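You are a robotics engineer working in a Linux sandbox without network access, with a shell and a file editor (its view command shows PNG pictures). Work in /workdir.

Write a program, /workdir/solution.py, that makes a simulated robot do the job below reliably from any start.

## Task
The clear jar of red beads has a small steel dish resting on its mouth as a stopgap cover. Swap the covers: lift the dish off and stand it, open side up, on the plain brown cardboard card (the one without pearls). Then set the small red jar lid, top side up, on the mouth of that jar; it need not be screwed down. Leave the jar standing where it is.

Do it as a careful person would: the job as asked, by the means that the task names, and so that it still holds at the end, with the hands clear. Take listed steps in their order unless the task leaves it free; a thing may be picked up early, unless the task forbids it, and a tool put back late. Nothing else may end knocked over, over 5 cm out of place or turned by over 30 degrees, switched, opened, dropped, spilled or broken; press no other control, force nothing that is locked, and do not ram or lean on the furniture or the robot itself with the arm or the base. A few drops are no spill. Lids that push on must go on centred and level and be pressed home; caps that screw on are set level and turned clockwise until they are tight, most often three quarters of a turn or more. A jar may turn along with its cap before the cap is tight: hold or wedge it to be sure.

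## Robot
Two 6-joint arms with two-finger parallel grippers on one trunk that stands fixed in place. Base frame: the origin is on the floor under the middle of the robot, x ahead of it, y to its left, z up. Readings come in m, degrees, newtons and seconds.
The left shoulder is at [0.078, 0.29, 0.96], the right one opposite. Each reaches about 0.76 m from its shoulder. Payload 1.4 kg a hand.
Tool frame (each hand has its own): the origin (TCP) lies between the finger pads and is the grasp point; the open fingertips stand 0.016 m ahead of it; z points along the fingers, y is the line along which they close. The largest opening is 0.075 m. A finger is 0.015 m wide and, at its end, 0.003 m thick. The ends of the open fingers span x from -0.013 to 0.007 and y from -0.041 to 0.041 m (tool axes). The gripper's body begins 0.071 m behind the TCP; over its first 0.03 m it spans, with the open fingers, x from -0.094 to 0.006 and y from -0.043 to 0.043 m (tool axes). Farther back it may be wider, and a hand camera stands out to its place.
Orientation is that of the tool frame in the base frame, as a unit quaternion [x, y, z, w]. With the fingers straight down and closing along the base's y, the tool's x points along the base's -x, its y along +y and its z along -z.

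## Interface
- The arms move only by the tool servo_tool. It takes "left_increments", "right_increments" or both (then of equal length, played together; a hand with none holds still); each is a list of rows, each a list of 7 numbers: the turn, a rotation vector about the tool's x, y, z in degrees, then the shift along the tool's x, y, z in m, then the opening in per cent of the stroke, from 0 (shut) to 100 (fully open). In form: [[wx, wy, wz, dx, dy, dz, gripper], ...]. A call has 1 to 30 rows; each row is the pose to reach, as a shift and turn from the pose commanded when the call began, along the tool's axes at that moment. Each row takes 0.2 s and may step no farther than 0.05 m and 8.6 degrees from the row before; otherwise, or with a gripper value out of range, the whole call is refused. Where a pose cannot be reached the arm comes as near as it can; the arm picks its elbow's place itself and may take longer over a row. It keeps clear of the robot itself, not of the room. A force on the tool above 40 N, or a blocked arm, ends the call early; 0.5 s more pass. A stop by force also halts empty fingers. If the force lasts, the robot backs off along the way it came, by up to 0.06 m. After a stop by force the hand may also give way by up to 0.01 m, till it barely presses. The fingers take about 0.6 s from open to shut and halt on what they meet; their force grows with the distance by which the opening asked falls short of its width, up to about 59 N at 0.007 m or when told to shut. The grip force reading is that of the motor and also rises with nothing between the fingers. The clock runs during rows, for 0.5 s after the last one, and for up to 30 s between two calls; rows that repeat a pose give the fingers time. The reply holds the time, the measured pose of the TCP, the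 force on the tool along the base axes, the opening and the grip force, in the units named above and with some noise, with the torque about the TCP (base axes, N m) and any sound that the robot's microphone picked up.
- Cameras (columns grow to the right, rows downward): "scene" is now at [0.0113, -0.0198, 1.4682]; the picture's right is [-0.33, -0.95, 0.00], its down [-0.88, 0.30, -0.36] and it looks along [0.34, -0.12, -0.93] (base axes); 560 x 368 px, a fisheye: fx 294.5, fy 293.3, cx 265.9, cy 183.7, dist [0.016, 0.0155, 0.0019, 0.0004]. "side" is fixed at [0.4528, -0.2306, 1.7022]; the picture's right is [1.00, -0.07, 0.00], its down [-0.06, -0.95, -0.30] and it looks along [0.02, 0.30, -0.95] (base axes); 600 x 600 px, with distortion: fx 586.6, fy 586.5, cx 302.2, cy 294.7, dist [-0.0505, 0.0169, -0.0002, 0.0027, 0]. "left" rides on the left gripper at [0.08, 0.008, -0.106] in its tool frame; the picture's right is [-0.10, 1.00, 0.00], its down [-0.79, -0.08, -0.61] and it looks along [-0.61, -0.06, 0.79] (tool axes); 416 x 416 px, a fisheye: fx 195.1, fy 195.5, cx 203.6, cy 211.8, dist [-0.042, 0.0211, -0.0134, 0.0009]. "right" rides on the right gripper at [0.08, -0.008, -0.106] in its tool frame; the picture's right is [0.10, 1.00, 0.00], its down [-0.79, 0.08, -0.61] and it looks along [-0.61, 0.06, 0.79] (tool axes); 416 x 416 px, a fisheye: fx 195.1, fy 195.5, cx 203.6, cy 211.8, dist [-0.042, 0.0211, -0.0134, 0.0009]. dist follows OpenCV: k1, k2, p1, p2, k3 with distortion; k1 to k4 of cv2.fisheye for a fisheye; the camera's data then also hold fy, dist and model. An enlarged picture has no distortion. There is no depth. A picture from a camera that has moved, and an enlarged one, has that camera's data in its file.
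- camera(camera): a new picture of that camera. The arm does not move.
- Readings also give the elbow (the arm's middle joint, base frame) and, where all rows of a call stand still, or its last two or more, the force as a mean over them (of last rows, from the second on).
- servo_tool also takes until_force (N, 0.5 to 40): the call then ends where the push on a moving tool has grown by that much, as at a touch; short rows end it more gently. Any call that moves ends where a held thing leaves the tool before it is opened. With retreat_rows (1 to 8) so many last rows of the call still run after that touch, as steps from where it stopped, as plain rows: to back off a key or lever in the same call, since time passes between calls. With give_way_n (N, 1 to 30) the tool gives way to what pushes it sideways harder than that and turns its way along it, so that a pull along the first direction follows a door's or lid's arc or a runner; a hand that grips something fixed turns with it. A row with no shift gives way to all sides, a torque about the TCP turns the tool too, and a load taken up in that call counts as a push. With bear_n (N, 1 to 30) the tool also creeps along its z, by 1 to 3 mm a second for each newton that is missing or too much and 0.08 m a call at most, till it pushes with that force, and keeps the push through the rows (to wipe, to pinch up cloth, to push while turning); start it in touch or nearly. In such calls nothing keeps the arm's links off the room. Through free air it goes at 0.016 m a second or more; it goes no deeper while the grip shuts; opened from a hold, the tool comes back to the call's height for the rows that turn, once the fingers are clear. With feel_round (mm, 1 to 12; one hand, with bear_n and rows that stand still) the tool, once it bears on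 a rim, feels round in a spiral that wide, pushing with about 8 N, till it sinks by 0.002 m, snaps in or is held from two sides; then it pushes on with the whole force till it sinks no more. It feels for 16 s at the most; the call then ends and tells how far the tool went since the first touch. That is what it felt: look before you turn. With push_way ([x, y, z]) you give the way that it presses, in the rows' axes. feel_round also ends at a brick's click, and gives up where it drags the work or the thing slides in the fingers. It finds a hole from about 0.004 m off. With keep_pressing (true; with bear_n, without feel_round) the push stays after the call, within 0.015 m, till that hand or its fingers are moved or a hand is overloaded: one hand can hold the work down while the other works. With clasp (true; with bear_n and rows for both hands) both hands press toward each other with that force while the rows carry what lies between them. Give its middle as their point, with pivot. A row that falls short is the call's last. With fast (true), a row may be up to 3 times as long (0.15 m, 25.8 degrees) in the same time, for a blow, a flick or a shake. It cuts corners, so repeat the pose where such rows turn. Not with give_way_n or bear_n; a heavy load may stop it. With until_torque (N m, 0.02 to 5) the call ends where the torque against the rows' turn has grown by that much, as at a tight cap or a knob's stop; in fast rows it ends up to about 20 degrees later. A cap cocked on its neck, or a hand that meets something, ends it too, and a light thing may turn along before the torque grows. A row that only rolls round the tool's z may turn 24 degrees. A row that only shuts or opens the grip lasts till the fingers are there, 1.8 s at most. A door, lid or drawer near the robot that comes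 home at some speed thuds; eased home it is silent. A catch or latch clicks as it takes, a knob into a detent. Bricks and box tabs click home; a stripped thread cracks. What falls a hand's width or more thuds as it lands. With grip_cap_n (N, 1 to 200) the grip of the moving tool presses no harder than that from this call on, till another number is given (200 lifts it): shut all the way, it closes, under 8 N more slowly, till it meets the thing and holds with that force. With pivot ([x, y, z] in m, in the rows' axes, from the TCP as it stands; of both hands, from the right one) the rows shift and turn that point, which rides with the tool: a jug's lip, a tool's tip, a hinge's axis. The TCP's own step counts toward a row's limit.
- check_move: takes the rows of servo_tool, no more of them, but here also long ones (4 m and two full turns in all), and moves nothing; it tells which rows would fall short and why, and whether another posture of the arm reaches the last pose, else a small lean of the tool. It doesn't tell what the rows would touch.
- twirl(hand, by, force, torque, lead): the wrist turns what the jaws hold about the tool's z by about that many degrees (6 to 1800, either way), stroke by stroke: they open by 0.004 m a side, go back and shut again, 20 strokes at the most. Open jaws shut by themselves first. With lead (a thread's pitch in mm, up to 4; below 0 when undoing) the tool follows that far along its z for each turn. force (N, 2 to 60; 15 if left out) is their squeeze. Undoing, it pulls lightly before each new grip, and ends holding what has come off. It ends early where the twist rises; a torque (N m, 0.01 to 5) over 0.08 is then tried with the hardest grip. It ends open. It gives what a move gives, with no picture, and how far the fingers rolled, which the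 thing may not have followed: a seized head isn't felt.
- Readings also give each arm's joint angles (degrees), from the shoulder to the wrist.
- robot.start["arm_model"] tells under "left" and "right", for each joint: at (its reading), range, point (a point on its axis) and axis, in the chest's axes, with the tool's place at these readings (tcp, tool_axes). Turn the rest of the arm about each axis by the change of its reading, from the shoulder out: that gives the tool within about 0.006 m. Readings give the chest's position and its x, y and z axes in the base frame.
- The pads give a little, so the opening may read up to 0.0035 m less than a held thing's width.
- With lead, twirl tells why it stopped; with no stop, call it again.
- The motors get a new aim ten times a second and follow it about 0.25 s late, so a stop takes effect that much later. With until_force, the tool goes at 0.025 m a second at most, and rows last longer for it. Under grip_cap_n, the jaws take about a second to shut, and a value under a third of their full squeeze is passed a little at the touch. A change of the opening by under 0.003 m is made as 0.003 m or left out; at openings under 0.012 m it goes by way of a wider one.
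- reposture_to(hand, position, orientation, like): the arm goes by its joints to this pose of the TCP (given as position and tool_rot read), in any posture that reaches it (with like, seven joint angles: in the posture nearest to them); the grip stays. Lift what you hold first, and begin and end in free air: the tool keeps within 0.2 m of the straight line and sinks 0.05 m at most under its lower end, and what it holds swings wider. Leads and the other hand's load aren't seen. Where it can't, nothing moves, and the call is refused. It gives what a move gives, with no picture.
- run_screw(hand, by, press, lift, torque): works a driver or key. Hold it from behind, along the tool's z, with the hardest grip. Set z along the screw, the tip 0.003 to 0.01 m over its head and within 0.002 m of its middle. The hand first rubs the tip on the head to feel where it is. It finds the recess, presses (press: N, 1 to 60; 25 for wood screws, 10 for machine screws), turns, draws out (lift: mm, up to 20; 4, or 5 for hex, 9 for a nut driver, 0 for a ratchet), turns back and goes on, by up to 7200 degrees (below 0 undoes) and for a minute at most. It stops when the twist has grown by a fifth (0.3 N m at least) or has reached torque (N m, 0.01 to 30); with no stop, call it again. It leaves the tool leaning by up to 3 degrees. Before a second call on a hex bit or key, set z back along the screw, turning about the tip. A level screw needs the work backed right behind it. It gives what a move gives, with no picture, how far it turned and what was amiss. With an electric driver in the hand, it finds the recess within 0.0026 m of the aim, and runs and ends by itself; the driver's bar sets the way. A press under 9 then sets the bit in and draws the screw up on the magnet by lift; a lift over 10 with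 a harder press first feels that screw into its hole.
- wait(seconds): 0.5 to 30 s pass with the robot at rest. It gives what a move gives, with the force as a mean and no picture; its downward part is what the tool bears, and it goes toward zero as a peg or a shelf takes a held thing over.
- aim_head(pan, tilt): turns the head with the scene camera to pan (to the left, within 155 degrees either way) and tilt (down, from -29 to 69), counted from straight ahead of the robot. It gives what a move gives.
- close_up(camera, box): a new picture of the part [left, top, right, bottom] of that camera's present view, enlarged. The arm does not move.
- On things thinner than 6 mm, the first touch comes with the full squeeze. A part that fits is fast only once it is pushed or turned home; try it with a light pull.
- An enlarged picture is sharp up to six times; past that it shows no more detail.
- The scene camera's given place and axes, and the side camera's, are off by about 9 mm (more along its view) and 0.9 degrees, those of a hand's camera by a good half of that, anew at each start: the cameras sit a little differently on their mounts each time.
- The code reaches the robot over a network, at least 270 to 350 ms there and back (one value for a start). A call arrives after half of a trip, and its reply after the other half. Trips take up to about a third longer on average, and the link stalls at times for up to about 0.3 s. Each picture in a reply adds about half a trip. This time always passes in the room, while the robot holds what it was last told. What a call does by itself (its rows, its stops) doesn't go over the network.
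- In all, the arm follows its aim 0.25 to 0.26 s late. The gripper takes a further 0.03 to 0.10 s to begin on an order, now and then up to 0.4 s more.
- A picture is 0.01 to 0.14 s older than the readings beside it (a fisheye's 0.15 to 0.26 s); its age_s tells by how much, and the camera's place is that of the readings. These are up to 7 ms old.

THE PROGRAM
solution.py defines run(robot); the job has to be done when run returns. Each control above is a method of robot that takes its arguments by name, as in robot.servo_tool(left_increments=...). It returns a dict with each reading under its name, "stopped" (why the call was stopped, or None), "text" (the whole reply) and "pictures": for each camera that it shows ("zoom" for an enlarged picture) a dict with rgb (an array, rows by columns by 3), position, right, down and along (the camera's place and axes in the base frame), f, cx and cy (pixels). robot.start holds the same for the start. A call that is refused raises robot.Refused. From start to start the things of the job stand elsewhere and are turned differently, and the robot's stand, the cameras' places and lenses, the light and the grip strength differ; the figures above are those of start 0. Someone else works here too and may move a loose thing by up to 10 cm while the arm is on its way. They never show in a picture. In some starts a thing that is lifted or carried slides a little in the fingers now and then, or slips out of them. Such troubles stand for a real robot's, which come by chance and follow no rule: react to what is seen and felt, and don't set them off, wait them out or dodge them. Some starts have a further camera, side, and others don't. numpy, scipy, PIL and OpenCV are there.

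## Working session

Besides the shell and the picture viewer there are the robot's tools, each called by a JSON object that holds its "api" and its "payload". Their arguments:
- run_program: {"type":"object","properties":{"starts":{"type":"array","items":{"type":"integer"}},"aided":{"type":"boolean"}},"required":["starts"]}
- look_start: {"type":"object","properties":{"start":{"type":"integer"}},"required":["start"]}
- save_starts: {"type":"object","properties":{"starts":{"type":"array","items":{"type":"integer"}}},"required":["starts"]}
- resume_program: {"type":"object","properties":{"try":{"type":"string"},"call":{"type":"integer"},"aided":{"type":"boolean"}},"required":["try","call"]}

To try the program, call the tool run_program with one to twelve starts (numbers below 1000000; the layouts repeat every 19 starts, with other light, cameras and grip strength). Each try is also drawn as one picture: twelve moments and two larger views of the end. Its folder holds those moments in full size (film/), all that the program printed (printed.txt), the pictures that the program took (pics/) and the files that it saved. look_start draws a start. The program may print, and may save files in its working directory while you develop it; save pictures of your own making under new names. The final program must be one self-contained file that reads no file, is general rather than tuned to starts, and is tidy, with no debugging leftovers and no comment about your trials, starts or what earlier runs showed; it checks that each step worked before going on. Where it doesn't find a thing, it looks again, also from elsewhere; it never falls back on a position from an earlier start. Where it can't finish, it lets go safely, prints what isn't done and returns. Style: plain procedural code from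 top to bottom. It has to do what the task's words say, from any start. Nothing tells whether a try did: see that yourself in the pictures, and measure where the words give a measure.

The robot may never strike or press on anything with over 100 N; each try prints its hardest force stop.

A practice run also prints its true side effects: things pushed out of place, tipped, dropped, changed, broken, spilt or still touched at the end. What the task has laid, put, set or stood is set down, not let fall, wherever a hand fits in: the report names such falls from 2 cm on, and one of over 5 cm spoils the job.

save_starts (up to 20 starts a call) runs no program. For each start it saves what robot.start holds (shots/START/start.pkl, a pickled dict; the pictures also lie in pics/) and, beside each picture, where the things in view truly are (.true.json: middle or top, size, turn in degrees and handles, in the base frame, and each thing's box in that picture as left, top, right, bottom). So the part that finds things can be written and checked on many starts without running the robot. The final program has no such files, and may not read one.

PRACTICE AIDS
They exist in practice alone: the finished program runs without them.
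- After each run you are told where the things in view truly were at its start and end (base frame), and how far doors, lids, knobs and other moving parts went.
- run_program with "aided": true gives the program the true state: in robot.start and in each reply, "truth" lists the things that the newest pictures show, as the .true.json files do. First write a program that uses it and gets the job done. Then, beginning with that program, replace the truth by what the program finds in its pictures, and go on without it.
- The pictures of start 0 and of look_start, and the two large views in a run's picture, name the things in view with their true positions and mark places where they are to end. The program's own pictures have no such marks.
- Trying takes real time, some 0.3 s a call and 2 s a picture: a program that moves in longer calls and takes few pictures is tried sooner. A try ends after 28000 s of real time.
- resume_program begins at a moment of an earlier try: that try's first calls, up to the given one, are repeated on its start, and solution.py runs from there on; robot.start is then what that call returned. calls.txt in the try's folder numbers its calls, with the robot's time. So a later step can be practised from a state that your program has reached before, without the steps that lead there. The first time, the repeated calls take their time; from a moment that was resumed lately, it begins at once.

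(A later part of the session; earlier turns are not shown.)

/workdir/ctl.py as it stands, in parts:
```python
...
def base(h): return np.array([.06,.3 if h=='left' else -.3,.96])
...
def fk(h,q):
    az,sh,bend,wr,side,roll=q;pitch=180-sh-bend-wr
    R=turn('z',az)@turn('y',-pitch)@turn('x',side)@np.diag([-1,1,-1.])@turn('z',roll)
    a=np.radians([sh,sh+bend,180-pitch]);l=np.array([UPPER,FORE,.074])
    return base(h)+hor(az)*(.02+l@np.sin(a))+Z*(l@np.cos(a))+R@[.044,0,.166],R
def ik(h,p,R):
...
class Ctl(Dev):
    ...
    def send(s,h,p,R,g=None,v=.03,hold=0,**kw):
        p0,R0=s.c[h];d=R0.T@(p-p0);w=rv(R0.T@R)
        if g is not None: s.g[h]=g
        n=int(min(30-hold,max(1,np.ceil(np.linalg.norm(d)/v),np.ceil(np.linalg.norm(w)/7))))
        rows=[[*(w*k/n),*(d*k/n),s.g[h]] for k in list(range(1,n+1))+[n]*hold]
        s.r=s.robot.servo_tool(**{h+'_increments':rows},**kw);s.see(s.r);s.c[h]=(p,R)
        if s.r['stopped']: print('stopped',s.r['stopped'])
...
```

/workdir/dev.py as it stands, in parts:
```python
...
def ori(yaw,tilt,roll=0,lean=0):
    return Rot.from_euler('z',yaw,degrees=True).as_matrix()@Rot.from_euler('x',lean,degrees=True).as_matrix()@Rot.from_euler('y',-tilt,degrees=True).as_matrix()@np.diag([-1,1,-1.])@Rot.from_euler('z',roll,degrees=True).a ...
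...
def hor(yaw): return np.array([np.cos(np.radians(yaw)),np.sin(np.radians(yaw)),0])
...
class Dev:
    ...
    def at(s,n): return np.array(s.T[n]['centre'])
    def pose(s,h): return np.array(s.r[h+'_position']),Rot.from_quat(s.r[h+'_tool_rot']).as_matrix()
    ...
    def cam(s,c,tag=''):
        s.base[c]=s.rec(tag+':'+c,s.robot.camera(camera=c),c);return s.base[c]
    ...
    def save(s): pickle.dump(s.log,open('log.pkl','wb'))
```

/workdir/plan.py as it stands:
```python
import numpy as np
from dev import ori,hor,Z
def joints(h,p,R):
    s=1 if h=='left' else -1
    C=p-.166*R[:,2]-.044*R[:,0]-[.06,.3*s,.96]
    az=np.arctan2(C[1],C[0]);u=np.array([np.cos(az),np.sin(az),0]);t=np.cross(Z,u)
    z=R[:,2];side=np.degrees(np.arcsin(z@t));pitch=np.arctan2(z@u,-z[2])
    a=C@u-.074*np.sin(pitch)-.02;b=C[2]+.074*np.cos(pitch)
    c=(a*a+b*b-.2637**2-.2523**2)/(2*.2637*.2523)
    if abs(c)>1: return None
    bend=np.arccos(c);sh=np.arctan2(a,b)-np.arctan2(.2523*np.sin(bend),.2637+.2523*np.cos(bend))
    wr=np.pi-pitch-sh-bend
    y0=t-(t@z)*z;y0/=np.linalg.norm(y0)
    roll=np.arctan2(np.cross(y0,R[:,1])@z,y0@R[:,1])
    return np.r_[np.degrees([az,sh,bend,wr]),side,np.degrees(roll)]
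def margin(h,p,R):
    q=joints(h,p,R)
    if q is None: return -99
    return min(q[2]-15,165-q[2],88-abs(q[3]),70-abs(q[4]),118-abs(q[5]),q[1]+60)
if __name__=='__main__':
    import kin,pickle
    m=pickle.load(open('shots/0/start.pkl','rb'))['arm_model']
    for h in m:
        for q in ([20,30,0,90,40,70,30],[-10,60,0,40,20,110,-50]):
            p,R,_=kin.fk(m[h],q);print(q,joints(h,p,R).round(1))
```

```bash
cd /workdir; cat $(ls -d runs/*|tail -1)/printed.txt | sed 's/  */ /g' | head -42
```

```text
far [-0.9 -2.1 -1.3] rot [ 0.3 0.2 -0.1] dq [-43.2 12.06 -0.97 -43.76 0.35 -32.97] lead [ 0.23 0.53 -0.49 -0.4 -0.21 -0.02]
far [-0.7 -0.5 -0.7] rot [0.2 0.3 0. ] dq [ 0.22 0. -0.23 0.06 0.02 0.04] lead [ 0.26 0.2 -0.39 0.02 -0.1 0.09]
far [ 0.5 -0.1 0.9] rot [ 0.2 -0. 0. ] dq [ 0.08 0. -0.1 -0.07 -0.06 0. ] lead [ 0.29 0.28 -0.39 -0.2 -0.16 0.03]
hover [-2. -0.1 -1.4] rot [ 0.1 -0.2 -0. ] dq [ 0.03 0. 3.52 -4.04 -0.12 -0.05] lead [ 0.31 0.28 0.14 -0.33 -0.18 -0.13]
hover [-0.6 1. -0.6] rot [-0.1 -0.6 0.3] dq [ 0.02 0. -0.15 -0.32 -0.05 -0.03] lead [ 0.21 0.31 -0.55 -0.3 -0.29 0.05]
hover [ 0. -1. -0.4] rot [-0.1 -0.7 -0.1] dq [-0.07 0. -0.08 -0.05 -0.15 0.1 ] lead [ 0.04 0.28 -0.61 -0.22 -0.35 0.07]
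hover [-0.2 0.6 0. ] rot [-0. -0.7 0.2] dq [ 0.1 0. -0.1 0.14 0.04 0.03] lead [ 0.04 0.31 -0.65 0.31 0.05 0.16]
down [0.2 0.2 1.8] rot [ 0. -0.2 0.1] dq [-0.01 0.79 -0.58 0.48 -0.18 0.11] lead [ 0.06 0.83 -0.67 0.33 -0.23 0.2 ]
down [ 0.1 -0.2 1.8] rot [ 0.1 -0.4 -0. ] dq [-0. 0. 1.45 -1.73 -0.08 0.02] lead [ 0.11 0.23 0.97 -0.95 -0.31 0.15]
down [-2.2 -0.5 -2.9] rot [ 0.1 -0.4 -0. ] dq [ 0.04 0. 1.48 -1.83 -0.05 -0.03] lead [ 0.19 0.24 0.39 -0.73 -0.38 0.15]
up [-1.1 0.3 -3.4] rot [-0.2 0.5 -0.1] dq [ 0.14 -0.68 -5.72 6.77 -0.17 0.02] lead [ 0.03 -0.85 -0.63 0.34 0. 0.06]
up [-0.1 -0.5 -1.2] rot [-0.1 0.4 -0.1] dq [-0.08 0. -0.72 0.58 0.14 -0.04] lead [-0.02 -0.35 -0.8 0.52 0.03 -0.04]
hover [-1.6 -0.8 -0.8] rot [-0.2 -0.1 -0.2] dq [-0.08 0. 3.23 -3.9 0.08 -0.05] lead [-0.04 -0.26 0.18 -0.31 0.21 -0.14]
hover [ 0.7 0.9 -0. ] rot [-0.3 -0.7 -0. ] dq [ 0.03 0. -0.04 -0.35 0.18 -0.04] lead [-0.07 -0.26 -0.51 0.02 0.39 -0.15]
hover [ 0.4 0.4 -0.2] rot [-0.3 -0.6 -0. ] dq [-0.12 0. -0.09 0.3 0.05 -0.03] lead [-0.15 -0.31 -0.51 0.42 0.41 -0.11]
hover [-1.4 1.6 0.2] rot [ 0.2 -0.1 0.1] dq [-0.07 0. -0.1 0.24 0.08 0.02] lead [-0.22 -0.27 -0.36 -0.13 0.09 -0.2 ]
down [-1.7 -0.7 -2.1] rot [-0.3 -0.5 -0.1] dq [-0.11 0. 1.19 -1.82 -0.19 -0.08] lead [-0.2 -0.22 -0.11 -0.07 0.08 -0.17]
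down [-1.3 -0.9 0.9] rot [-0.1 -0.1 -0.2] dq [ 0.01 0.88 -1.13 0.76 0.22 0.01] lead [-0.13 1.03 -0.92 0.52 0.24 -0.23]
down [-2. 0.9 -2.6] rot [-0.1 -0.3 0.3] dq [ 0.07 0. 1.38 -2.05 0.13 -0.03] lead [-0.01 0.2 0.1 -0.35 0.2 -0.01]
up [-1.7 -1.9 -2.9] rot [-0. 0.5 0.1] dq [ 0.02 -0.78 -5.64 6.77 -0.1 0.3 ] lead [ 0.21 -0.7 -0.74 0.29 -0.17 0.37]
up [1. 0.5 1.4] rot [ 0.2 -0. 0.1] dq [ 0.16 0. -0.54 0.21 0.12 0.18] lead [ 0.17 -0.39 -0.33 0.09 0.07 0.3 ]
far [1.4 0.4 4.6] rot [ 0.2 -0.5 -0.3] dq [ 10.01 23.42 -37.74 9.32 -0.22 0.01] lead [ 0.15 0.71 0.2 0.13 -0.09 -0.08]
far [1.2 1.3 4.3] rot [ 0.2 -0.4 -0.3] dq [-0.01 0. 0.82 -0.34 -0.02 -0.25] lead [ 0.04 0.21 1.37 -0.81 -0.05 -0.42]
far [-2.1 -1. -6.4] rot [ 0.1 0.7 -0.1] dq [-0.09 0. 0.78 -0.36 -0.04 -0.3 ] lead [ 0.06 0.15 0.33 -0.41 -0.38 -0.31]
hover [-2.2 -1.1 -2.9] rot [0.1 0.3 0. ] dq [ 0.26 0. 2.68 -3.65 0.03 0.09] lead [ 0.17 0.04 0.18 -0.65 -0.27 0.15]
hover [ 1.1 -0.2 1.7] rot [-0. -0.6 0.1] dq [ 0.11 0. -0.39 -0.2 -0.03 0.05] lead [ 0.15 0.1 -0.29 -0.47 -0.15 0.24]
hover [-2.1 -0.4 -3.7] rot [0.1 0.2 0.1] dq [ 0.02 0. 0.25 0.06 -0.01 0.08] lead [ 0.22 0.17 -0.33 0.43 -0.31 0.33]
hover [-1.3 -0.6 -1. ] rot [-0. -0. 0.1] dq [ 0.05 0. -0.58 0.01 -0.07 0.08] lead [ 0.26 0.15 -0.44 0.13 -0.26 0.44]
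down [-1.8 0.5 -5.2] rot [-0. 0.2 0.1] dq [ 0.05 0. 0.82 -1.12 -0. 0.11] lead [ 0.19 0.07 -0.4 0.05 -0.19 0.45]
down [ 3.7 -1.4 5.5] rot [ 0.3 -1.2 -0.4] dq [-0.04 0. -0.06 -0.41 -0.03 0.04] lead [ 0.08 -0.12 0.8 -0.44 -0.27 0.1 ]
down [-1.6 0.4 -4.6] rot [ 0.3 0.3 -0. ] dq [ 0.14 0. 1.67 -0.64 0.04 -0.22] lead [ 0.09 -0.19 0.06 -0.05 0.01 -0.14]
up [3.3 0.4 8.3] rot [ 0. -0.9 -0.1] dq [-0.18 -0.38 -6.67 6.75 -0.07 -0.32] lead [-0.15 -0.9 1.64 -0.54 -0.03 -0.29]
up [-1.2 -1.4 -3.3] rot [-0.1 0.4 -0. ] dq [-0.03 0. 1.38 -0.29 0.01 -0.09] lead [-0.02 -0.11 0.63 0.03 -0.05 -0.11]
hover [-1.7 -0.2 -6.4] rot [-0. 0.9 0.1] dq [-0.02 -1.48 5.58 -4.54 0.12 0.02] lead [-0. -1.25 0.78 -0.71 0.05 0.01]
hover [-0.1 0.4 4. ] rot [-0. 0.3 0.1] dq [ 0.01 0. -1.24 0.78 -0.01 0.08] lead [-0.05 -0.11 0.1 -0.23 0.08 0.13]
hover [-1. 0.5 -1.1] rot [-0.1 0.6 0.2] dq [-0.04 0. 0.89 -0.86 -0.03 0.04] lead [-0.15 -0.07 0.18 -0.34 0.02 0.28]
hover [0.9 0.3 1.8] rot [0. 0.1 0. ] dq [-0.05 0. -0.13 -0.13 -0.05 0.11] lead [-0.18 -0.14 0.04 -0.5 -0.08 0.18]
down [-0.8 0.1 0.1] rot [ 0. 0.6 -0.1] dq [-0.03 0. 1.18 -0.88 -0.01 -0.02] lead [-0.19 -0.13 0.47 -0.76 -0.07 0.07]
down [-0.2 -0.2 -0.8] rot [ 0. 0.4 -0.1] dq [-0.01 0. 1.01 -1.19 0.01 -0.08] lead [-0.17 -0.19 0.43 -0.73 -0.08 -0.15]
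down [0.2 0. 1.5] rot [ 0. 0.3 -0.1] dq [ 0.01 0. 0.75 -0.79 0.02 -0.06] lead [-0.17 -0.14 0.64 -0.89 -0.04 -0.23]
up [0.7 0. 3.9] rot [ 0. -0.5 0. ] dq [ 0.13 0.89 -7.28 6.1 -0.04 -0.01] lead [ 0.1 1.05 -0.6 0.58 -0.1 -0.23]
up [0.9 0. 2.7] rot [ 0. -0.4 0. ] dq [ 0. 0. 0.76 -0.47 -0. 0. ] lead [ 0.1 0.08 1.34 -0.85 -0.1 -0.23]
```

```bash
cd /workdir; cat > solution.py <<'E'
import sys; sys.path.insert(0,'/workdir')
from ctl import *
def run(robot):
    d=Ctl(robot);h='right';L=[]
    R=ori(-10,38);P=np.array([.06,-.3,.9])+.59*hor(-10)
    d.send(h,P,R);d.send(h,P,R)
    q=ik(h,P,R)
    for j in(1,2,3,0,4):
        for k in [1]*10+[-1]*20+[1]*14+[-1]*4:
            q=q+np.eye(6)[j]*k*(.25 if j in(1,2,3) else .12)
            d.send(h,*fk(h,q));a=dict(d.r)
            if j in(1,2): d.r=robot.wait(seconds=1)
            L.append((j,q,a,dict(d.r)))
    pickle.dump(L,open('fr.pkl','wb'))
E
```

```text
(no output)
```

{"api": "run_program", "payload": {"starts": [13]}}

```text
start 13: the program ran to its end; ended at 438 s after 338 calls; force stops 0; side effects: none; picture: runs/007_start13/film.png
truly, at the start (base frame, m): steel dish middle [0.654, 0.031, 0.865], turned -100.0 degrees; plain winding card middle [0.52, 0.148, 0.761], turned 132.0 degrees; jar lid middle [0.6, -0.149, 0.766], turned -90.0 degrees; red bead jar middle [0.654, 0.031, 0.804], turned -100.0 degrees
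truly, at the end (base frame, m): steel dish middle [0.654, 0.031, 0.865], turned -100.0 degrees; plain winding card middle [0.52, 0.148, 0.761], turned 132.0 degrees; jar lid middle [0.6, -0.149, 0.766], turned -90.0 degrees; red bead jar middle [0.654, 0.031, 0.804], turned -100.0 degrees; pencil middle [0.725, -0.43, 0.764], turned -84.0 degrees; beading thread middle [0.711, -0.325, 0.76]; needle stand middle [0.78, -0.27, 0.781], turned -90.0 degrees; kitchen scale tare button middle [0.77, -0.552, 0.779], slid to -0.0 (shut 0.0, open 0.002); kitchen scale middle [0.84, -0.515, 0.769], turned -94.0 degrees; large gold bead middle [0.884, -0.354, 0.77], turned -56.0 degrees; large gold bead middle [0.887, -0.373, 0.77], turned -12.0 degrees; large gold bead middle [0.887, -0.331, 0.77], turned -2.0 degrees; bead tray middle [0.9, -0.365, 0.767], turned -86.0 degrees; large red bead middle [0.907, -0.358, 0.77], turned -6.0 degrees; large white bead middle [0.909, -0.374, 0.77], turned -27.0 degrees; large red bead middle [0.912, -0.333, 0.77], turned -1.0 degrees
truly, parts that move: kitchen scale tare button slides from 0 (shut) to 2 (open) mm: -0 at the start, -0 to -0 on the way, -0 at the end
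```

```bash
cd /workdir; python3 -c "import matplotlib" ; cat > plot.py <<'E'
import cv2,numpy as np
def panel(series,w=900,h=200,title=''):
    im=np.full((h,w,3),255,np.uint8);lo=min(np.min(s) for s in series);hi=max(np.max(s) for s in series)+1e-9
    for s,c in zip(series,[(0,0,0),(0,0,255),(255,0,0),(0,150,0),(200,0,200)]):
        pts=np.c_[np.linspace(5,w-5,len(s)),h-8-(np.array(s)-lo)/(hi-lo)*(h-16)].astype(np.int32);cv2.polylines(im,[pts],False,c,1,cv2.LINE_AA)
    cv2.putText(im,f'{title} [{lo:.2f},{hi:.2f}]',(5,14),0,.45,(0,100,0),1);cv2.rectangle(im,(0,0),(w-1,h-1),(180,180,180));return im
E
python3 - <<'E'
import pickle,glob,numpy as np,cv2
from plot import panel
L=pickle.load(open(sorted(glob.glob('runs/*'))[-1]+'/fr.pkl','rb'))
c=np.array([l[1] for l in L]);f=lambda r:np.array(r['right_joint angles'])[[0,1,3,4,5,6]]+[0,0,-13.8,13.8,-90,0]
a=np.array([f(l[2]) for l in L]);b=np.array([f(l[3]) for l in L])
cv2.imwrite('pics/m.png',np.vstack([panel([c[:,j],a[:,j],b[:,j]],1300,190,str(j)) for j in range(5)]))
E
```

```text
Traceback (most recent call last):
  File "<string>", line 1, in <module>
    import matplotlib
ModuleNotFoundError: No module named 'matplotlib'
```

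View /workdir/pics/m.png

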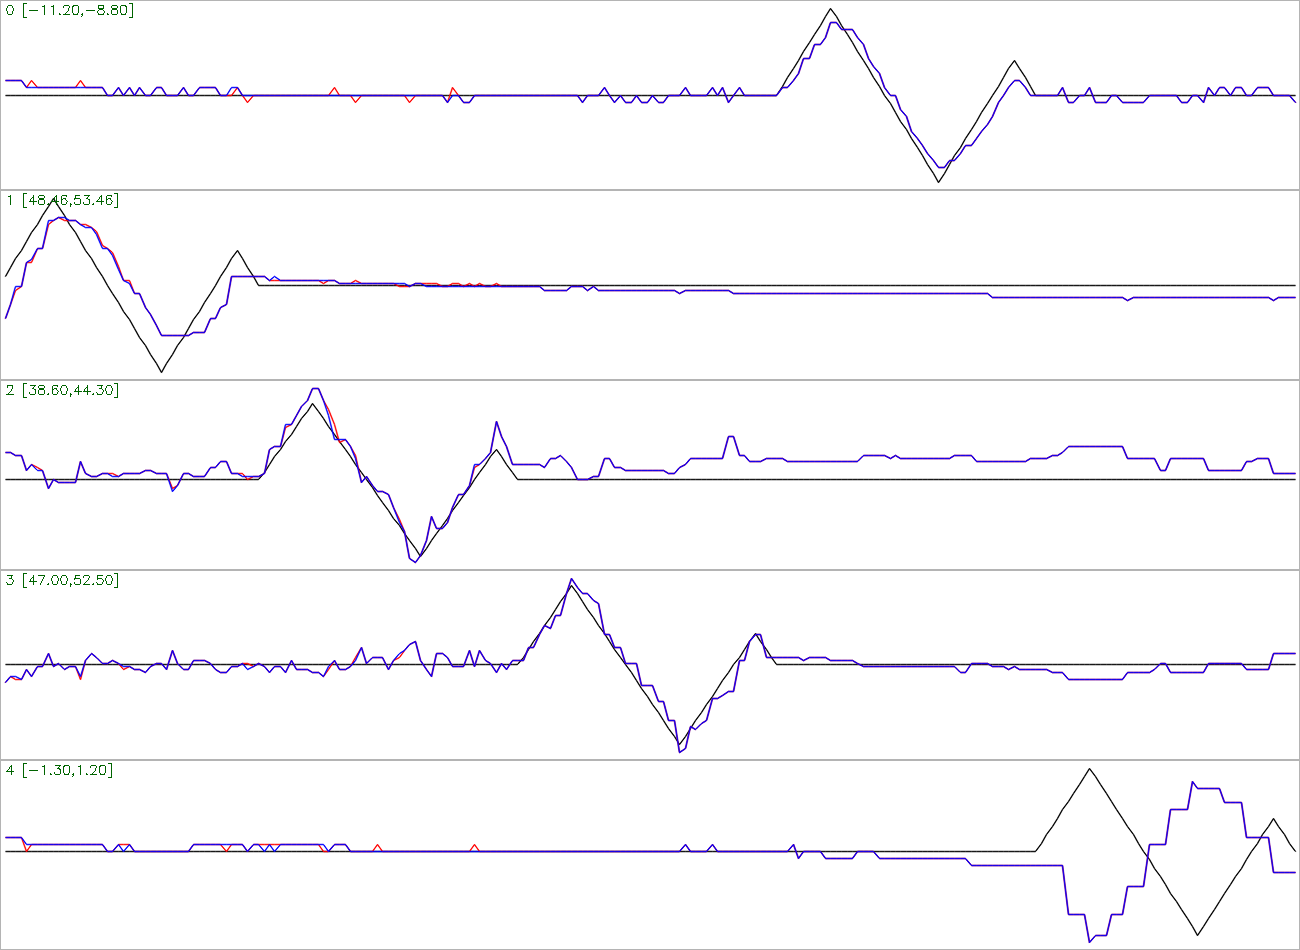

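```bash
cd /workdir; cat > solution.py <<'E'
import sys; sys.path.insert(0,'/workdir')
from ctl import *
from plan import margin
F=open('notes.txt','w')
def note(*a): print(*a,file=F,flush=True)
def az(h,p): return np.degrees(np.arctan2(p[1]-(.3 if h=='left' else -.3),p[0]-.06))
def run(robot):
    d=Ctl(robot)
    try: job(d,robot)
    finally: d.save()
def job(d,robot):
    mount={}
    for h in('left','right'):
        p,R=d.pose(h);c=robot.start['pictures'][h];mount[h]=(R.T@(c['position']-p),[R.T@c[k] for k in('right','down','along')])
    def zoom(h,P,half,tag):
        p,R=d.pose(h);d.base[h]=dict(d.base[h],position=p+R@mount[h][0],**{k:R@v for k,v in zip(('right','down','along'),mount[h][1])});d.zoom(h,P,half,tag)
    def go(h,p,R,n=0,tol=.002,**kw):
        d.send(h,p,R,**kw)
        fix(h,p,R,n,tol)
    def fix(h,p,R,n,tol=.002):
        for k in range(n):
            e=p-d.pose(h)[0]
            if np.linalg.norm(e)<tol: break
            d.send(h,d.c[h][0]+e*.9,R,v=.005)
        note('err',(d.pose(h)[0]-p)*1000)
    go('left',np.array([.22,.42,1.03]),ori(30,10))
    go('right',np.array([.22,-.42,1.03]),ori(-30,10))
    robot.aim_head(pan=3,tilt=58);d.cam('scene','survey')
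    d.zoom('scene',np.array([.48,.04,.78]),125,'survey')
    J=d.at('red bead jar');C=d.at('plain winding card');L=d.at('jar lid')
    d.zoom('scene',J+.05*Z,45,'dish');d.zoom('scene',L,45,'lid');d.zoom('scene',C,45,'card')
    def dishpose(c,yaw,tilt,side):
        R=ori(yaw,tilt,0,-side*14);return c+side*.0428*hor(yaw+90)+.027*Z-.008*R[:,2],R
    foot=J*[1,1,0]+.848*Z;cf=C*[1,1,0]+.762*Z
    best=None
    for h in('left','right'):
      for tilt in range(10,50,5):
        for side in(1,-1):
          a=max((min(25,margin(h,*dishpose(foot+.05*Z,y,tilt,side)),margin(h,*dishpose(foot,y,tilt,side)))-.1*abs(y-az(h,J)),y) for y in az(h,J)+np.arange(-40,41,10))
          b=max((min(25,2*margin(h,*dishpose(cf+.05*Z,y,tilt,side)),2*margin(h,*dishpose(cf,y,tilt,side)))-.1*abs(y-az(h,C)),y) for y in az(h,C)+np.arange(-40,41,10))
          sc=min(a[0],b[0])-.2*abs(tilt-25)+(2 if h=='left' else 0)+.1*side
          if best is None or sc>best[0]: best=(sc,h,tilt,side,a[1],b[1])
    note(best);_,h,tilt,side,y1,y2=best
    p,R=dishpose(foot,y1,tilt,side)
    go(h,p+.11*Z-.08*hor(y1),R)
    go(h,p+.05*Z,R);d.cam(h,'dish_near');zoom(h,d.pose(h)[0]+.01*R[:,2],75,'tips')
    zoom(h,d.at('steel dish'),85,'dish_near')
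    foot=d.at('steel dish')*[1,1,0]+.848*Z;p,R=dishpose(foot,y1,tilt,side)
    go(h,p+.03*Z,R,1,g=45);zoom(h,d.at('steel dish'),80,'dish_mid')
    go(h,p,R,3,v=.01);zoom(h,d.at('steel dish'),80,'dish_at')
    d.send(h,*d.c[h],g=0,hold=3);note('grip',d.r[h+'_finger_gap'],d.r[h+'_gripper_force'],d.r[h+'_force'],d.pose(h)[0]-p)
    go(h,p+.045*Z,R,v=.01);zoom(h,d.at('steel dish')+.03*Z,80,'dish_up');note(d.T['steel dish'])
    p,R=dishpose(cf,y2,tilt,side)
    go(h,p+.12*Z,R,v=.02);d.cam(h,'card_far');zoom(h,d.at('plain winding card'),65,'card_far')
    go(h,p+.045*Z,R,v=.02);d.cam(h,'card_near');zoom(h,d.at('plain winding card'),70,'card_near');zoom(h,d.at('steel dish'),80,'dish_held');note(d.T['steel dish'])
    e=d.at('plain winding card')-d.at('steel dish');e[2]=.762-d.T['steel dish']['foot_top_z'][0]
    p=d.pose(h)[0]+e
    go(h,p+.008*Z,R,2,v=.01);zoom(h,cf+.015*Z,80,'card_low')
    fix(h,p-.002*Z,R,2);d.cam(h,'card_down');note(d.T['steel dish'],d.r[h+'_force'])
    d.send(h,*d.c[h],g=25,hold=2)
    go(h,p+.065*Z,R,v=.01);d.send(h,*d.c[h],g=100);zoom(h,cf+.02*Z,75,'card_done');note(d.T['steel dish'])
    go(h,p+.2*Z,R);s=1 if h=='left' else -1
    go(h,np.array([.22,.42*s,1.03]),ori(30*s,10))
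    d.cam('scene','survey2');d.zoom('scene',np.array([.48,.04,.78]),125,'survey2');d.zoom('scene',J+.02*Z,45,'jar');d.zoom('scene',C,45,'dish_on_card')
    L=d.at('jar lid');J=d.at('red bead jar')
    def lidpose(c,yaw,tilt):
        R=ori(yaw,tilt);return c+.012*Z-.008*R[:,2],R
    lf=L*[1,1,0]+.76*Z;mouth=J*[1,1,0]+.848*Z
    best=None
    for h in('left','right'):
      for tilt in range(20,50,2):
          a=max((min(30,margin(h,*lidpose(lf+.05*Z,y,tilt)),margin(h,*lidpose(lf,y,tilt)))-.1*abs(y-az(h,L)),y) for y in az(h,L)+np.arange(-20,21,10))
          b=max((min(30,margin(h,*lidpose(mouth+.04*Z,y,tilt)),margin(h,*lidpose(mouth,y,tilt)))-.1*abs(y-az(h,J)),y) for y in az(h,J)+np.arange(-40,41,10))
          sc=min(a[0],b[0])-.3*abs(tilt-35)+(8 if h=='right' else 0)
          if best is None or sc>best[0]: best=(sc,h,tilt,a[1],b[1])
    note(best);_,h,tilt,y1,y2=best
    p,R=lidpose(lf,y1,tilt)
    go(h,p+.17*Z-.06*hor(y1),R)
    go(h,p+.04*Z,R);d.cam(h,'lid_near');zoom(h,d.pose(h)[0]+.01*R[:,2],75,'tips');zoom(h,d.at('jar lid'),55,'lid_near')
    p,R=lidpose(d.at('jar lid')*[1,1,0]+.76*Z,y1,tilt)
    go(h,p,R,4,v=.01);zoom(h,d.at('jar lid'),55,'lid_at')
    d.send(h,*d.c[h],g=0,hold=3);note('grip',d.r[h+'_finger_gap'],d.r[h+'_gripper_force'],d.r[h+'_force'],d.pose(h)[0]-p)
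    go(h,p+.135*Z,R,v=.02);zoom(h,d.pose(h)[0],55,'lid_up');note(d.T['jar lid'])
    p,R=lidpose(mouth,y2,tilt)
    go(h,p+.045*Z,R,v=.02);zoom(h,mouth,70,'jar_high')
    go(h,p+.02*Z,R,v=.01)
    for k in range(16):
        zoom(h,mouth-.003*Z,55,'jar_%d'%k)
        e=d.at('red bead jar')-d.at('jar lid');gap=d.at('jar lid')[2]-.0065-.848
        note(k,e[:2]@np.array([hor(y2),hor(y2+90)])[:,:2].T*1000,'gap',round(gap*1000,1),d.T['jar lid']['tilt'],d.at('red bead jar'),d.r[h+'_force'],d.r[h+'_finger_gap'],'lead',(d.c[h][0]-d.pose(h)[0])*1000,d.pose(h)[0])
        if d.r[h+'_finger_gap']<.03: return
        lead=d.c[h][0][2]-d.pose(h)[0][2]
        if gap<-.003 and lead<-.016: break
        e[2]=-.004 if lead>-.018 else 0
        d.send(h,d.c[h][0]+e*[.7,.7,1]*([1,1,1] if gap>-.002 else [0,0,1]),R,v=.003)
    if gap>-.003: return
    d.send(h,d.c[h][0]+.006*Z,R,g=85,hold=2);d.send(h,d.c[h][0]+.045*Z,R,v=.01)
    zoom(h,mouth,60,'done');note(d.T['jar lid'],d.T['red bead jar'])
    d.send(h,d.c[h][0]+.06*Z-.08*hor(y2),R);s=1 if h=='left' else -1
    go(h,np.array([.22,.42*s,1.03]),ori(30*s,10))
    d.cam('scene','survey3');d.zoom('scene',J+.03*Z,45,'capped')
E
```

```text
(no output)
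```

{"api": "run_program", "payload": {"starts": [2,9,13,7], "aided": true}}

```text
start 2: the program ran to its end; ended at 110 s after 90 calls; force stops 0; side effects: none; picture: runs/008_start2/film.png
truly, at the start (base frame, m): steel dish middle [0.363, 0.011, 0.865], turned -10.0 degrees; plain winding card middle [0.327, 0.157, 0.761], turned -139.0 degrees; jar lid middle [0.572, -0.148, 0.766], turned -45.0 degrees; red bead jar middle [0.363, 0.011, 0.804], turned -11.0 degrees; teal floss middle [0.276, 0.376, 0.761]; upper front lock middle [0.537, 0.3, 0.831], turned to -0.0 degrees (shut 0.0, open 80.0); front leg section middle [0.552, 0.316, 0.867], slid to -0.0 (shut 0.0, open 0.15); lower front lock middle [0.532, 0.294, 0.805], turned to -0.0 degrees (shut 0.0, open 80.0); front leg foot section middle [0.548, 0.31, 0.846], slid to -0.0 (shut 0.0, open 0.15); front tripod leg middle [0.564, 0.329, 0.919], turned to -0.0 degrees (shut -1.0, open 16.0); teal floss reel middle [0.202, 0.421, 0.786], turned -45.0 degrees; front leg brace middle [0.574, 0.338, 0.846], turned to 0.0 degrees (shut -2.0, open 60.0); tripod middle [0.601, 0.368, 0.951], turned -45.0 degrees; tilt lock knob middle [0.581, 0.371, 1.096], turned to 0.0 degrees (shut 0.0, open 120.0); glass bowl middle [0.619, 0.21, 0.784], turned -45.0 degrees; pan head middle [0.603, 0.37, 1.083], turned to -0.0 degrees (shut 0.0, open 90.0)
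truly, at the end (base frame, m): steel dish middle [0.328, 0.155, 0.779], turned 5.0 degrees; plain winding card middle [0.327, 0.157, 0.761], turned -139.0 degrees; jar lid middle [0.363, 0.011, 0.848], turned -15.0 degrees; red bead jar middle [0.363, 0.011, 0.804], turned -11.0 degrees; teal floss reel middle [0.202, 0.421, 0.786], turned -45.0 degrees; winder spindle middle [0.184, 0.523, 0.784], turned to 0.0 degrees (shut 0.0, open 360.0); teal floss middle [0.276, 0.376, 0.761]; winder crank middle [0.125, 0.582, 0.781], turned to 0.0 degrees (shut 0.0, open 360.0); gold thread reel middle [0.432, 0.466, 0.786], turned -45.0 degrees; gold thread middle [0.443, 0.464, 0.76]; thimble middle [0.237, 0.647, 0.771], turned -45.0 degrees; tilt lock knob middle [0.581, 0.371, 1.096], turned to 0.0 degrees (shut 0.0, open 120.0); front tripod leg middle [0.564, 0.329, 0.919], turned to -0.0 degrees (shut -1.0, open 16.0); front leg section middle [0.552, 0.316, 0.867], slid to -0.0 (shut 0.0, open 0.15); left tripod leg middle [0.586, 0.423, 0.919], turned to -0.0 degrees (shut -1.0, open 16.0); tripod middle [0.601, 0.368, 0.951], turned -45.0 degrees
truly, parts that move: upper front lock turns from 0 (shut) to 80 (open) degrees: -0 at the start, -0 to -0 on the way, -0 at the end; front leg section slides from 0 (shut) to 150 (open) mm: -0 at the start, -0 to -0 on the way, -0 at the end; lower front lock turns from 0 (shut) to 80 (open) degrees: -0 at the start, -0 to -0 on the way, -0 at the end; front leg foot section slides from 0 (shut) to 150 (open) mm: -0 at the start, -0 to -0 on the way, -0 at the end; front tripod leg turns from -1 (shut) to 16 (open) degrees: -0 at the start, -0 to -0 on the way, -0 at the end; front leg brace turns from -2 (shut) to 60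 (open) degrees: 0 at the start, 0 to 0 on the way, 0 at the end; tilt lock knob turns from 0 (shut) to 120 (open) degrees: 0 at the start, 0 to 0 on the way, 0 at the end; pan head turns from 0 (shut) to 90 (open) degrees: -0 at the start, -0 to -0 on the way, -0 at the end

start 9: the program ran to its end; ended at 103 s after 90 calls; force stops 0; side effects: red jar/cap is still touched; picture: runs/008_start9/film.png
truly, at the start (base frame, m): steel dish middle [0.486, 0.075, 0.865], turned -153.0 degrees; plain winding card middle [0.354, 0.137, 0.761], turned 64.0 degrees; jar lid middle [0.596, -0.054, 0.766], turned -45.0 degrees; red bead jar middle [0.486, 0.075, 0.804], turned -153.0 degrees; teal floss middle [0.311, 0.411, 0.761]; upper front lock middle [0.573, 0.335, 0.831], turned to -0.0 degrees (shut 0.0, open 80.0); lower front lock middle [0.567, 0.329, 0.805], turned to -0.0 degrees (shut 0.0, open 80.0); front leg section middle [0.587, 0.352, 0.867], slid to -0.0 (shut 0.0, open 0.15); front leg foot section middle [0.583, 0.346, 0.846], slid to -0.0 (shut 0.0, open 0.15); teal floss reel middle [0.237, 0.456, 0.786], turned -45.0 degrees; front tripod leg middle [0.6, 0.365, 0.919], turned to -0.0 degrees (shut -1.0, open 16.0); front leg brace middle [0.609, 0.374, 0.846], turned to 0.0 degrees (shut -2.0, open 60.0); glass bowl middle [0.655, 0.246, 0.784], turned -45.0 degrees; tripod middle [0.636, 0.403, 0.951], turned -45.0 degrees; tilt lock knob middle [0.616, 0.407, 1.096], turned to 0.0 degrees (shut 0.0, open 120.0); tassel floss middle [0.667, 0.106, 0.763]
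truly, at the end (base frame, m): steel dish middle [0.355, 0.139, 0.779], turned -166.0 degrees; plain winding card middle [0.354, 0.137, 0.761], turned 64.0 degrees; jar lid middle [0.485, 0.073, 0.856], turned -28.0 degrees; red bead jar middle [0.484, 0.073, 0.805], turned -153.0 degrees; floss strand middle [0.65, 0.13, 0.76]; tassel floss middle [0.667, 0.106, 0.763]; tassel floss middle [0.668, 0.105, 0.761]; tassel floss middle [0.669, 0.105, 0.762]; tassel floss middle [0.669, 0.107, 0.763]; tassel floss middle [0.672, 0.106, 0.763]; tassel floss middle [0.672, 0.11, 0.763]; tassel floss middle [0.673, 0.11, 0.763]; tassel floss middle [0.675, 0.105, 0.763]; tassel floss middle [0.676, 0.109, 0.763]; tassel floss middle [0.681, 0.107, 0.762]; teal floss reel middle [0.237, 0.456, 0.786], turned -45.0 degrees
truly, parts that move: upper front lock turns from 0 (shut) to 80 (open) degrees: -0 at the start, -0 to -0 on the way, -0 at the end; lower front lock turns from 0 (shut) to 80 (open) degrees: -0 at the start, -0 to -0 on the way, -0 at the end; front leg section slides from 0 (shut) to 150 (open) mm: -0 at the start, -0 to -0 on the way, -0 at the end; front leg foot section slides from 0 (shut) to 150 (open) mm: -0 at the start, -0 to -0 on the way, -0 at the end; front tripod leg turns from -1 (shut) to 16 (open) degrees: -0 at the start, -0 to -0 on the way, -0 at the end; front leg brace turns from -2 (shut) to 60 (open) degrees: 0 at the start, 0 to 0 on the way, 0 at the end; tilt lock knob turns from 0 (shut) to 120 (open) degrees: 0 at the start, 0 to 0 on the way, 0 at the end; winder spindle turns from 0 (shut) to 360 (open) degrees: 0 at the start, 0 to 0 on the way, 0 at the end

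start 13: the program ran to its end; ended at 106 s after 94 calls; force stops 0; side effects: red jar/cap is still touched; picture: runs/008_start13/film.png
truly, at the start (base frame, m): steel dish middle [0.654, 0.031, 0.865], turned -100.0 degrees; plain winding card middle [0.52, 0.148, 0.761], turned 132.0 degrees; jar lid middle [0.6, -0.149, 0.766], turned -90.0 degrees; red bead jar middle [0.654, 0.031, 0.804], turned -100.0 degrees
truly, at the end (base frame, m): steel dish middle [0.52, 0.149, 0.779], turned -129.0 degrees; plain winding card middle [0.52, 0.148, 0.761], turned 132.0 degrees; jar lid middle [0.62, -0.04, 0.855], turned -83.0 degrees; red bead jar middle [0.654, 0.031, 0.804], turned -99.0 degrees; tassel floss middle [0.796, 0.001, 0.761]; tassel floss middle [0.797, 0.003, 0.763]; tassel floss middle [0.797, 0.001, 0.762]; tassel floss middle [0.799, 0.002, 0.763]; tassel floss middle [0.8, 0.0, 0.763]; threaded needle middle [0.715, -0.2, 0.76], turned -82.0 degrees; tassel floss middle [0.802, -0.003, 0.763]; tassel floss middle [0.803, 0.002, 0.763]; tassel floss middle [0.804, 0.002, 0.763]; tassel floss middle [0.805, -0.001, 0.763]; tassel floss middle [0.807, -0.006, 0.762]; teal tassel middle [0.851, 0.028, 0.766], turned 11.0 degrees
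truly, parts that move: lower front lock turns from 0 (shut) to 80 (open) degrees: -0 at the start, -0 to -0 on the way, -0 at the end; upper front lock turns from 0 (shut) to 80 (open) degrees: -0 at the start, -0 to -0 on the way, -0 at the end; front leg section slides from 0 (shut) to 150 (open) mm: -0 at the start, -0 to -0 on the way, -0 at the end

start 7: the program ran to its end; ended at 88 s after 65 calls; force stops 2, the hardest at 67 N; side effects: red jar was pushed out of place; steel dish was dropped, not set down; picture: runs/008_start7/film.png
truly, at the start (base frame, m): steel dish middle [0.51, -0.084, 0.865], turned -18.0 degrees; plain winding card middle [0.275, 0.186, 0.761], turned -143.0 degrees; jar lid middle [0.526, -0.195, 0.766], turned -45.0 degrees; red bead jar middle [0.51, -0.084, 0.804], turned -18.0 degrees; teal floss middle [0.311, 0.34, 0.761]; teal floss reel middle [0.237, 0.385, 0.786], turned -45.0 degrees; upper front lock middle [0.573, 0.264, 0.831], turned to -0.0 degrees (shut 0.0, open 80.0); lower front lock middle [0.567, 0.258, 0.805], turned to -0.0 degrees (shut 0.0, open 80.0); front leg foot section middle [0.583, 0.275, 0.846], slid to -0.0 (shut 0.0, open 0.15); front leg section middle [0.587, 0.281, 0.867], slid to -0.0 (shut 0.0, open 0.15); front tripod leg middle [0.6, 0.294, 0.919], turned to -0.0 degrees (shut -1.0, open 16.0); front leg brace middle [0.609, 0.303, 0.846], turned to 0.0 degrees (shut -2.0, open 60.0)
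truly, at the end (base frame, m): steel dish middle [0.446, -0.048, 0.777], turned -3.0 degrees; plain winding card middle [0.275, 0.186, 0.761], turned -143.0 degrees; jar lid middle [0.526, -0.195, 0.766], turned -45.0 degrees; red bead jar middle [0.522, -0.103, 0.804], turned 34.0 degrees; teal floss reel middle [0.237, 0.385, 0.786], turned -45.0 degrees; winder spindle middle [0.219, 0.488, 0.784], turned to 0.0 degrees (shut 0.0, open 360.0); tassel floss middle [0.675, 0.034, 0.763]; tassel floss middle [0.672, 0.035, 0.763]; tassel floss middle [0.669, 0.034, 0.762]; tassel floss middle [0.667, 0.035, 0.763]; tassel floss middle [0.67, 0.036, 0.763]; tassel floss middle [0.681, 0.036, 0.762]; tassel floss middle [0.676, 0.038, 0.763]; tassel floss middle [0.673, 0.039, 0.763]; winder crank middle [0.16, 0.547, 0.781], turned to 0.0 degrees (shut 0.0, open 360.0); needle stand middle [0.849, -0.17, 0.781], turned -45.0 degrees
truly, parts that move: upper front lock turns from 0 (shut) to 80 (open) degrees: -0 at the start, -0 to -0 on the way, -0 at the end; lower front lock turns from 0 (shut) to 80 (open) degrees: -0 at the start, -0 to -0 on the way, -0 at the end; front leg foot section slides from 0 (shut) to 150 (open) mm: -0 at the start, -0 to -0 on the way, -0 at the end; front leg section slides from 0 (shut) to 150 (open) mm: -0 at the start, -0 to -0 on the way, -0 at the end; front tripod leg turns from -1 (shut) to 16 (open) degrees: -0 at the start, -0 to -0 on the way, -0 at the end; front leg brace turns from -2 (shut) to 60 (open) degrees: 0 at the start, 0 to 0 on the way, 0 at the end; winder spindle turns from 0 (shut) to 360 (open) degrees: 0 at the start, 0 to 0 on the way, 0 at the end; winder crank turns from 0 (shut) to 360 (open) degrees: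 0 at the start, 0 to 0 on the way, 0 at the end
stopped stopped in row 6 (right hand): the held thing left the tool; the commanded pose is now the measured one
stopped stopped in row 12 (right hand): the force on the tool passed its limit at 47 N (the readings are from after the stop); the commanded pose is now the measured one
stopped stopped in row 4 (right hand): the force on the tool passed its limit at 67 N (the readings are from after the stop); the commanded pose is now the measured one
stopped stopped in row 15 (right hand): the arm was blocked (hand on something outside); the commanded pose is now the measured one
```

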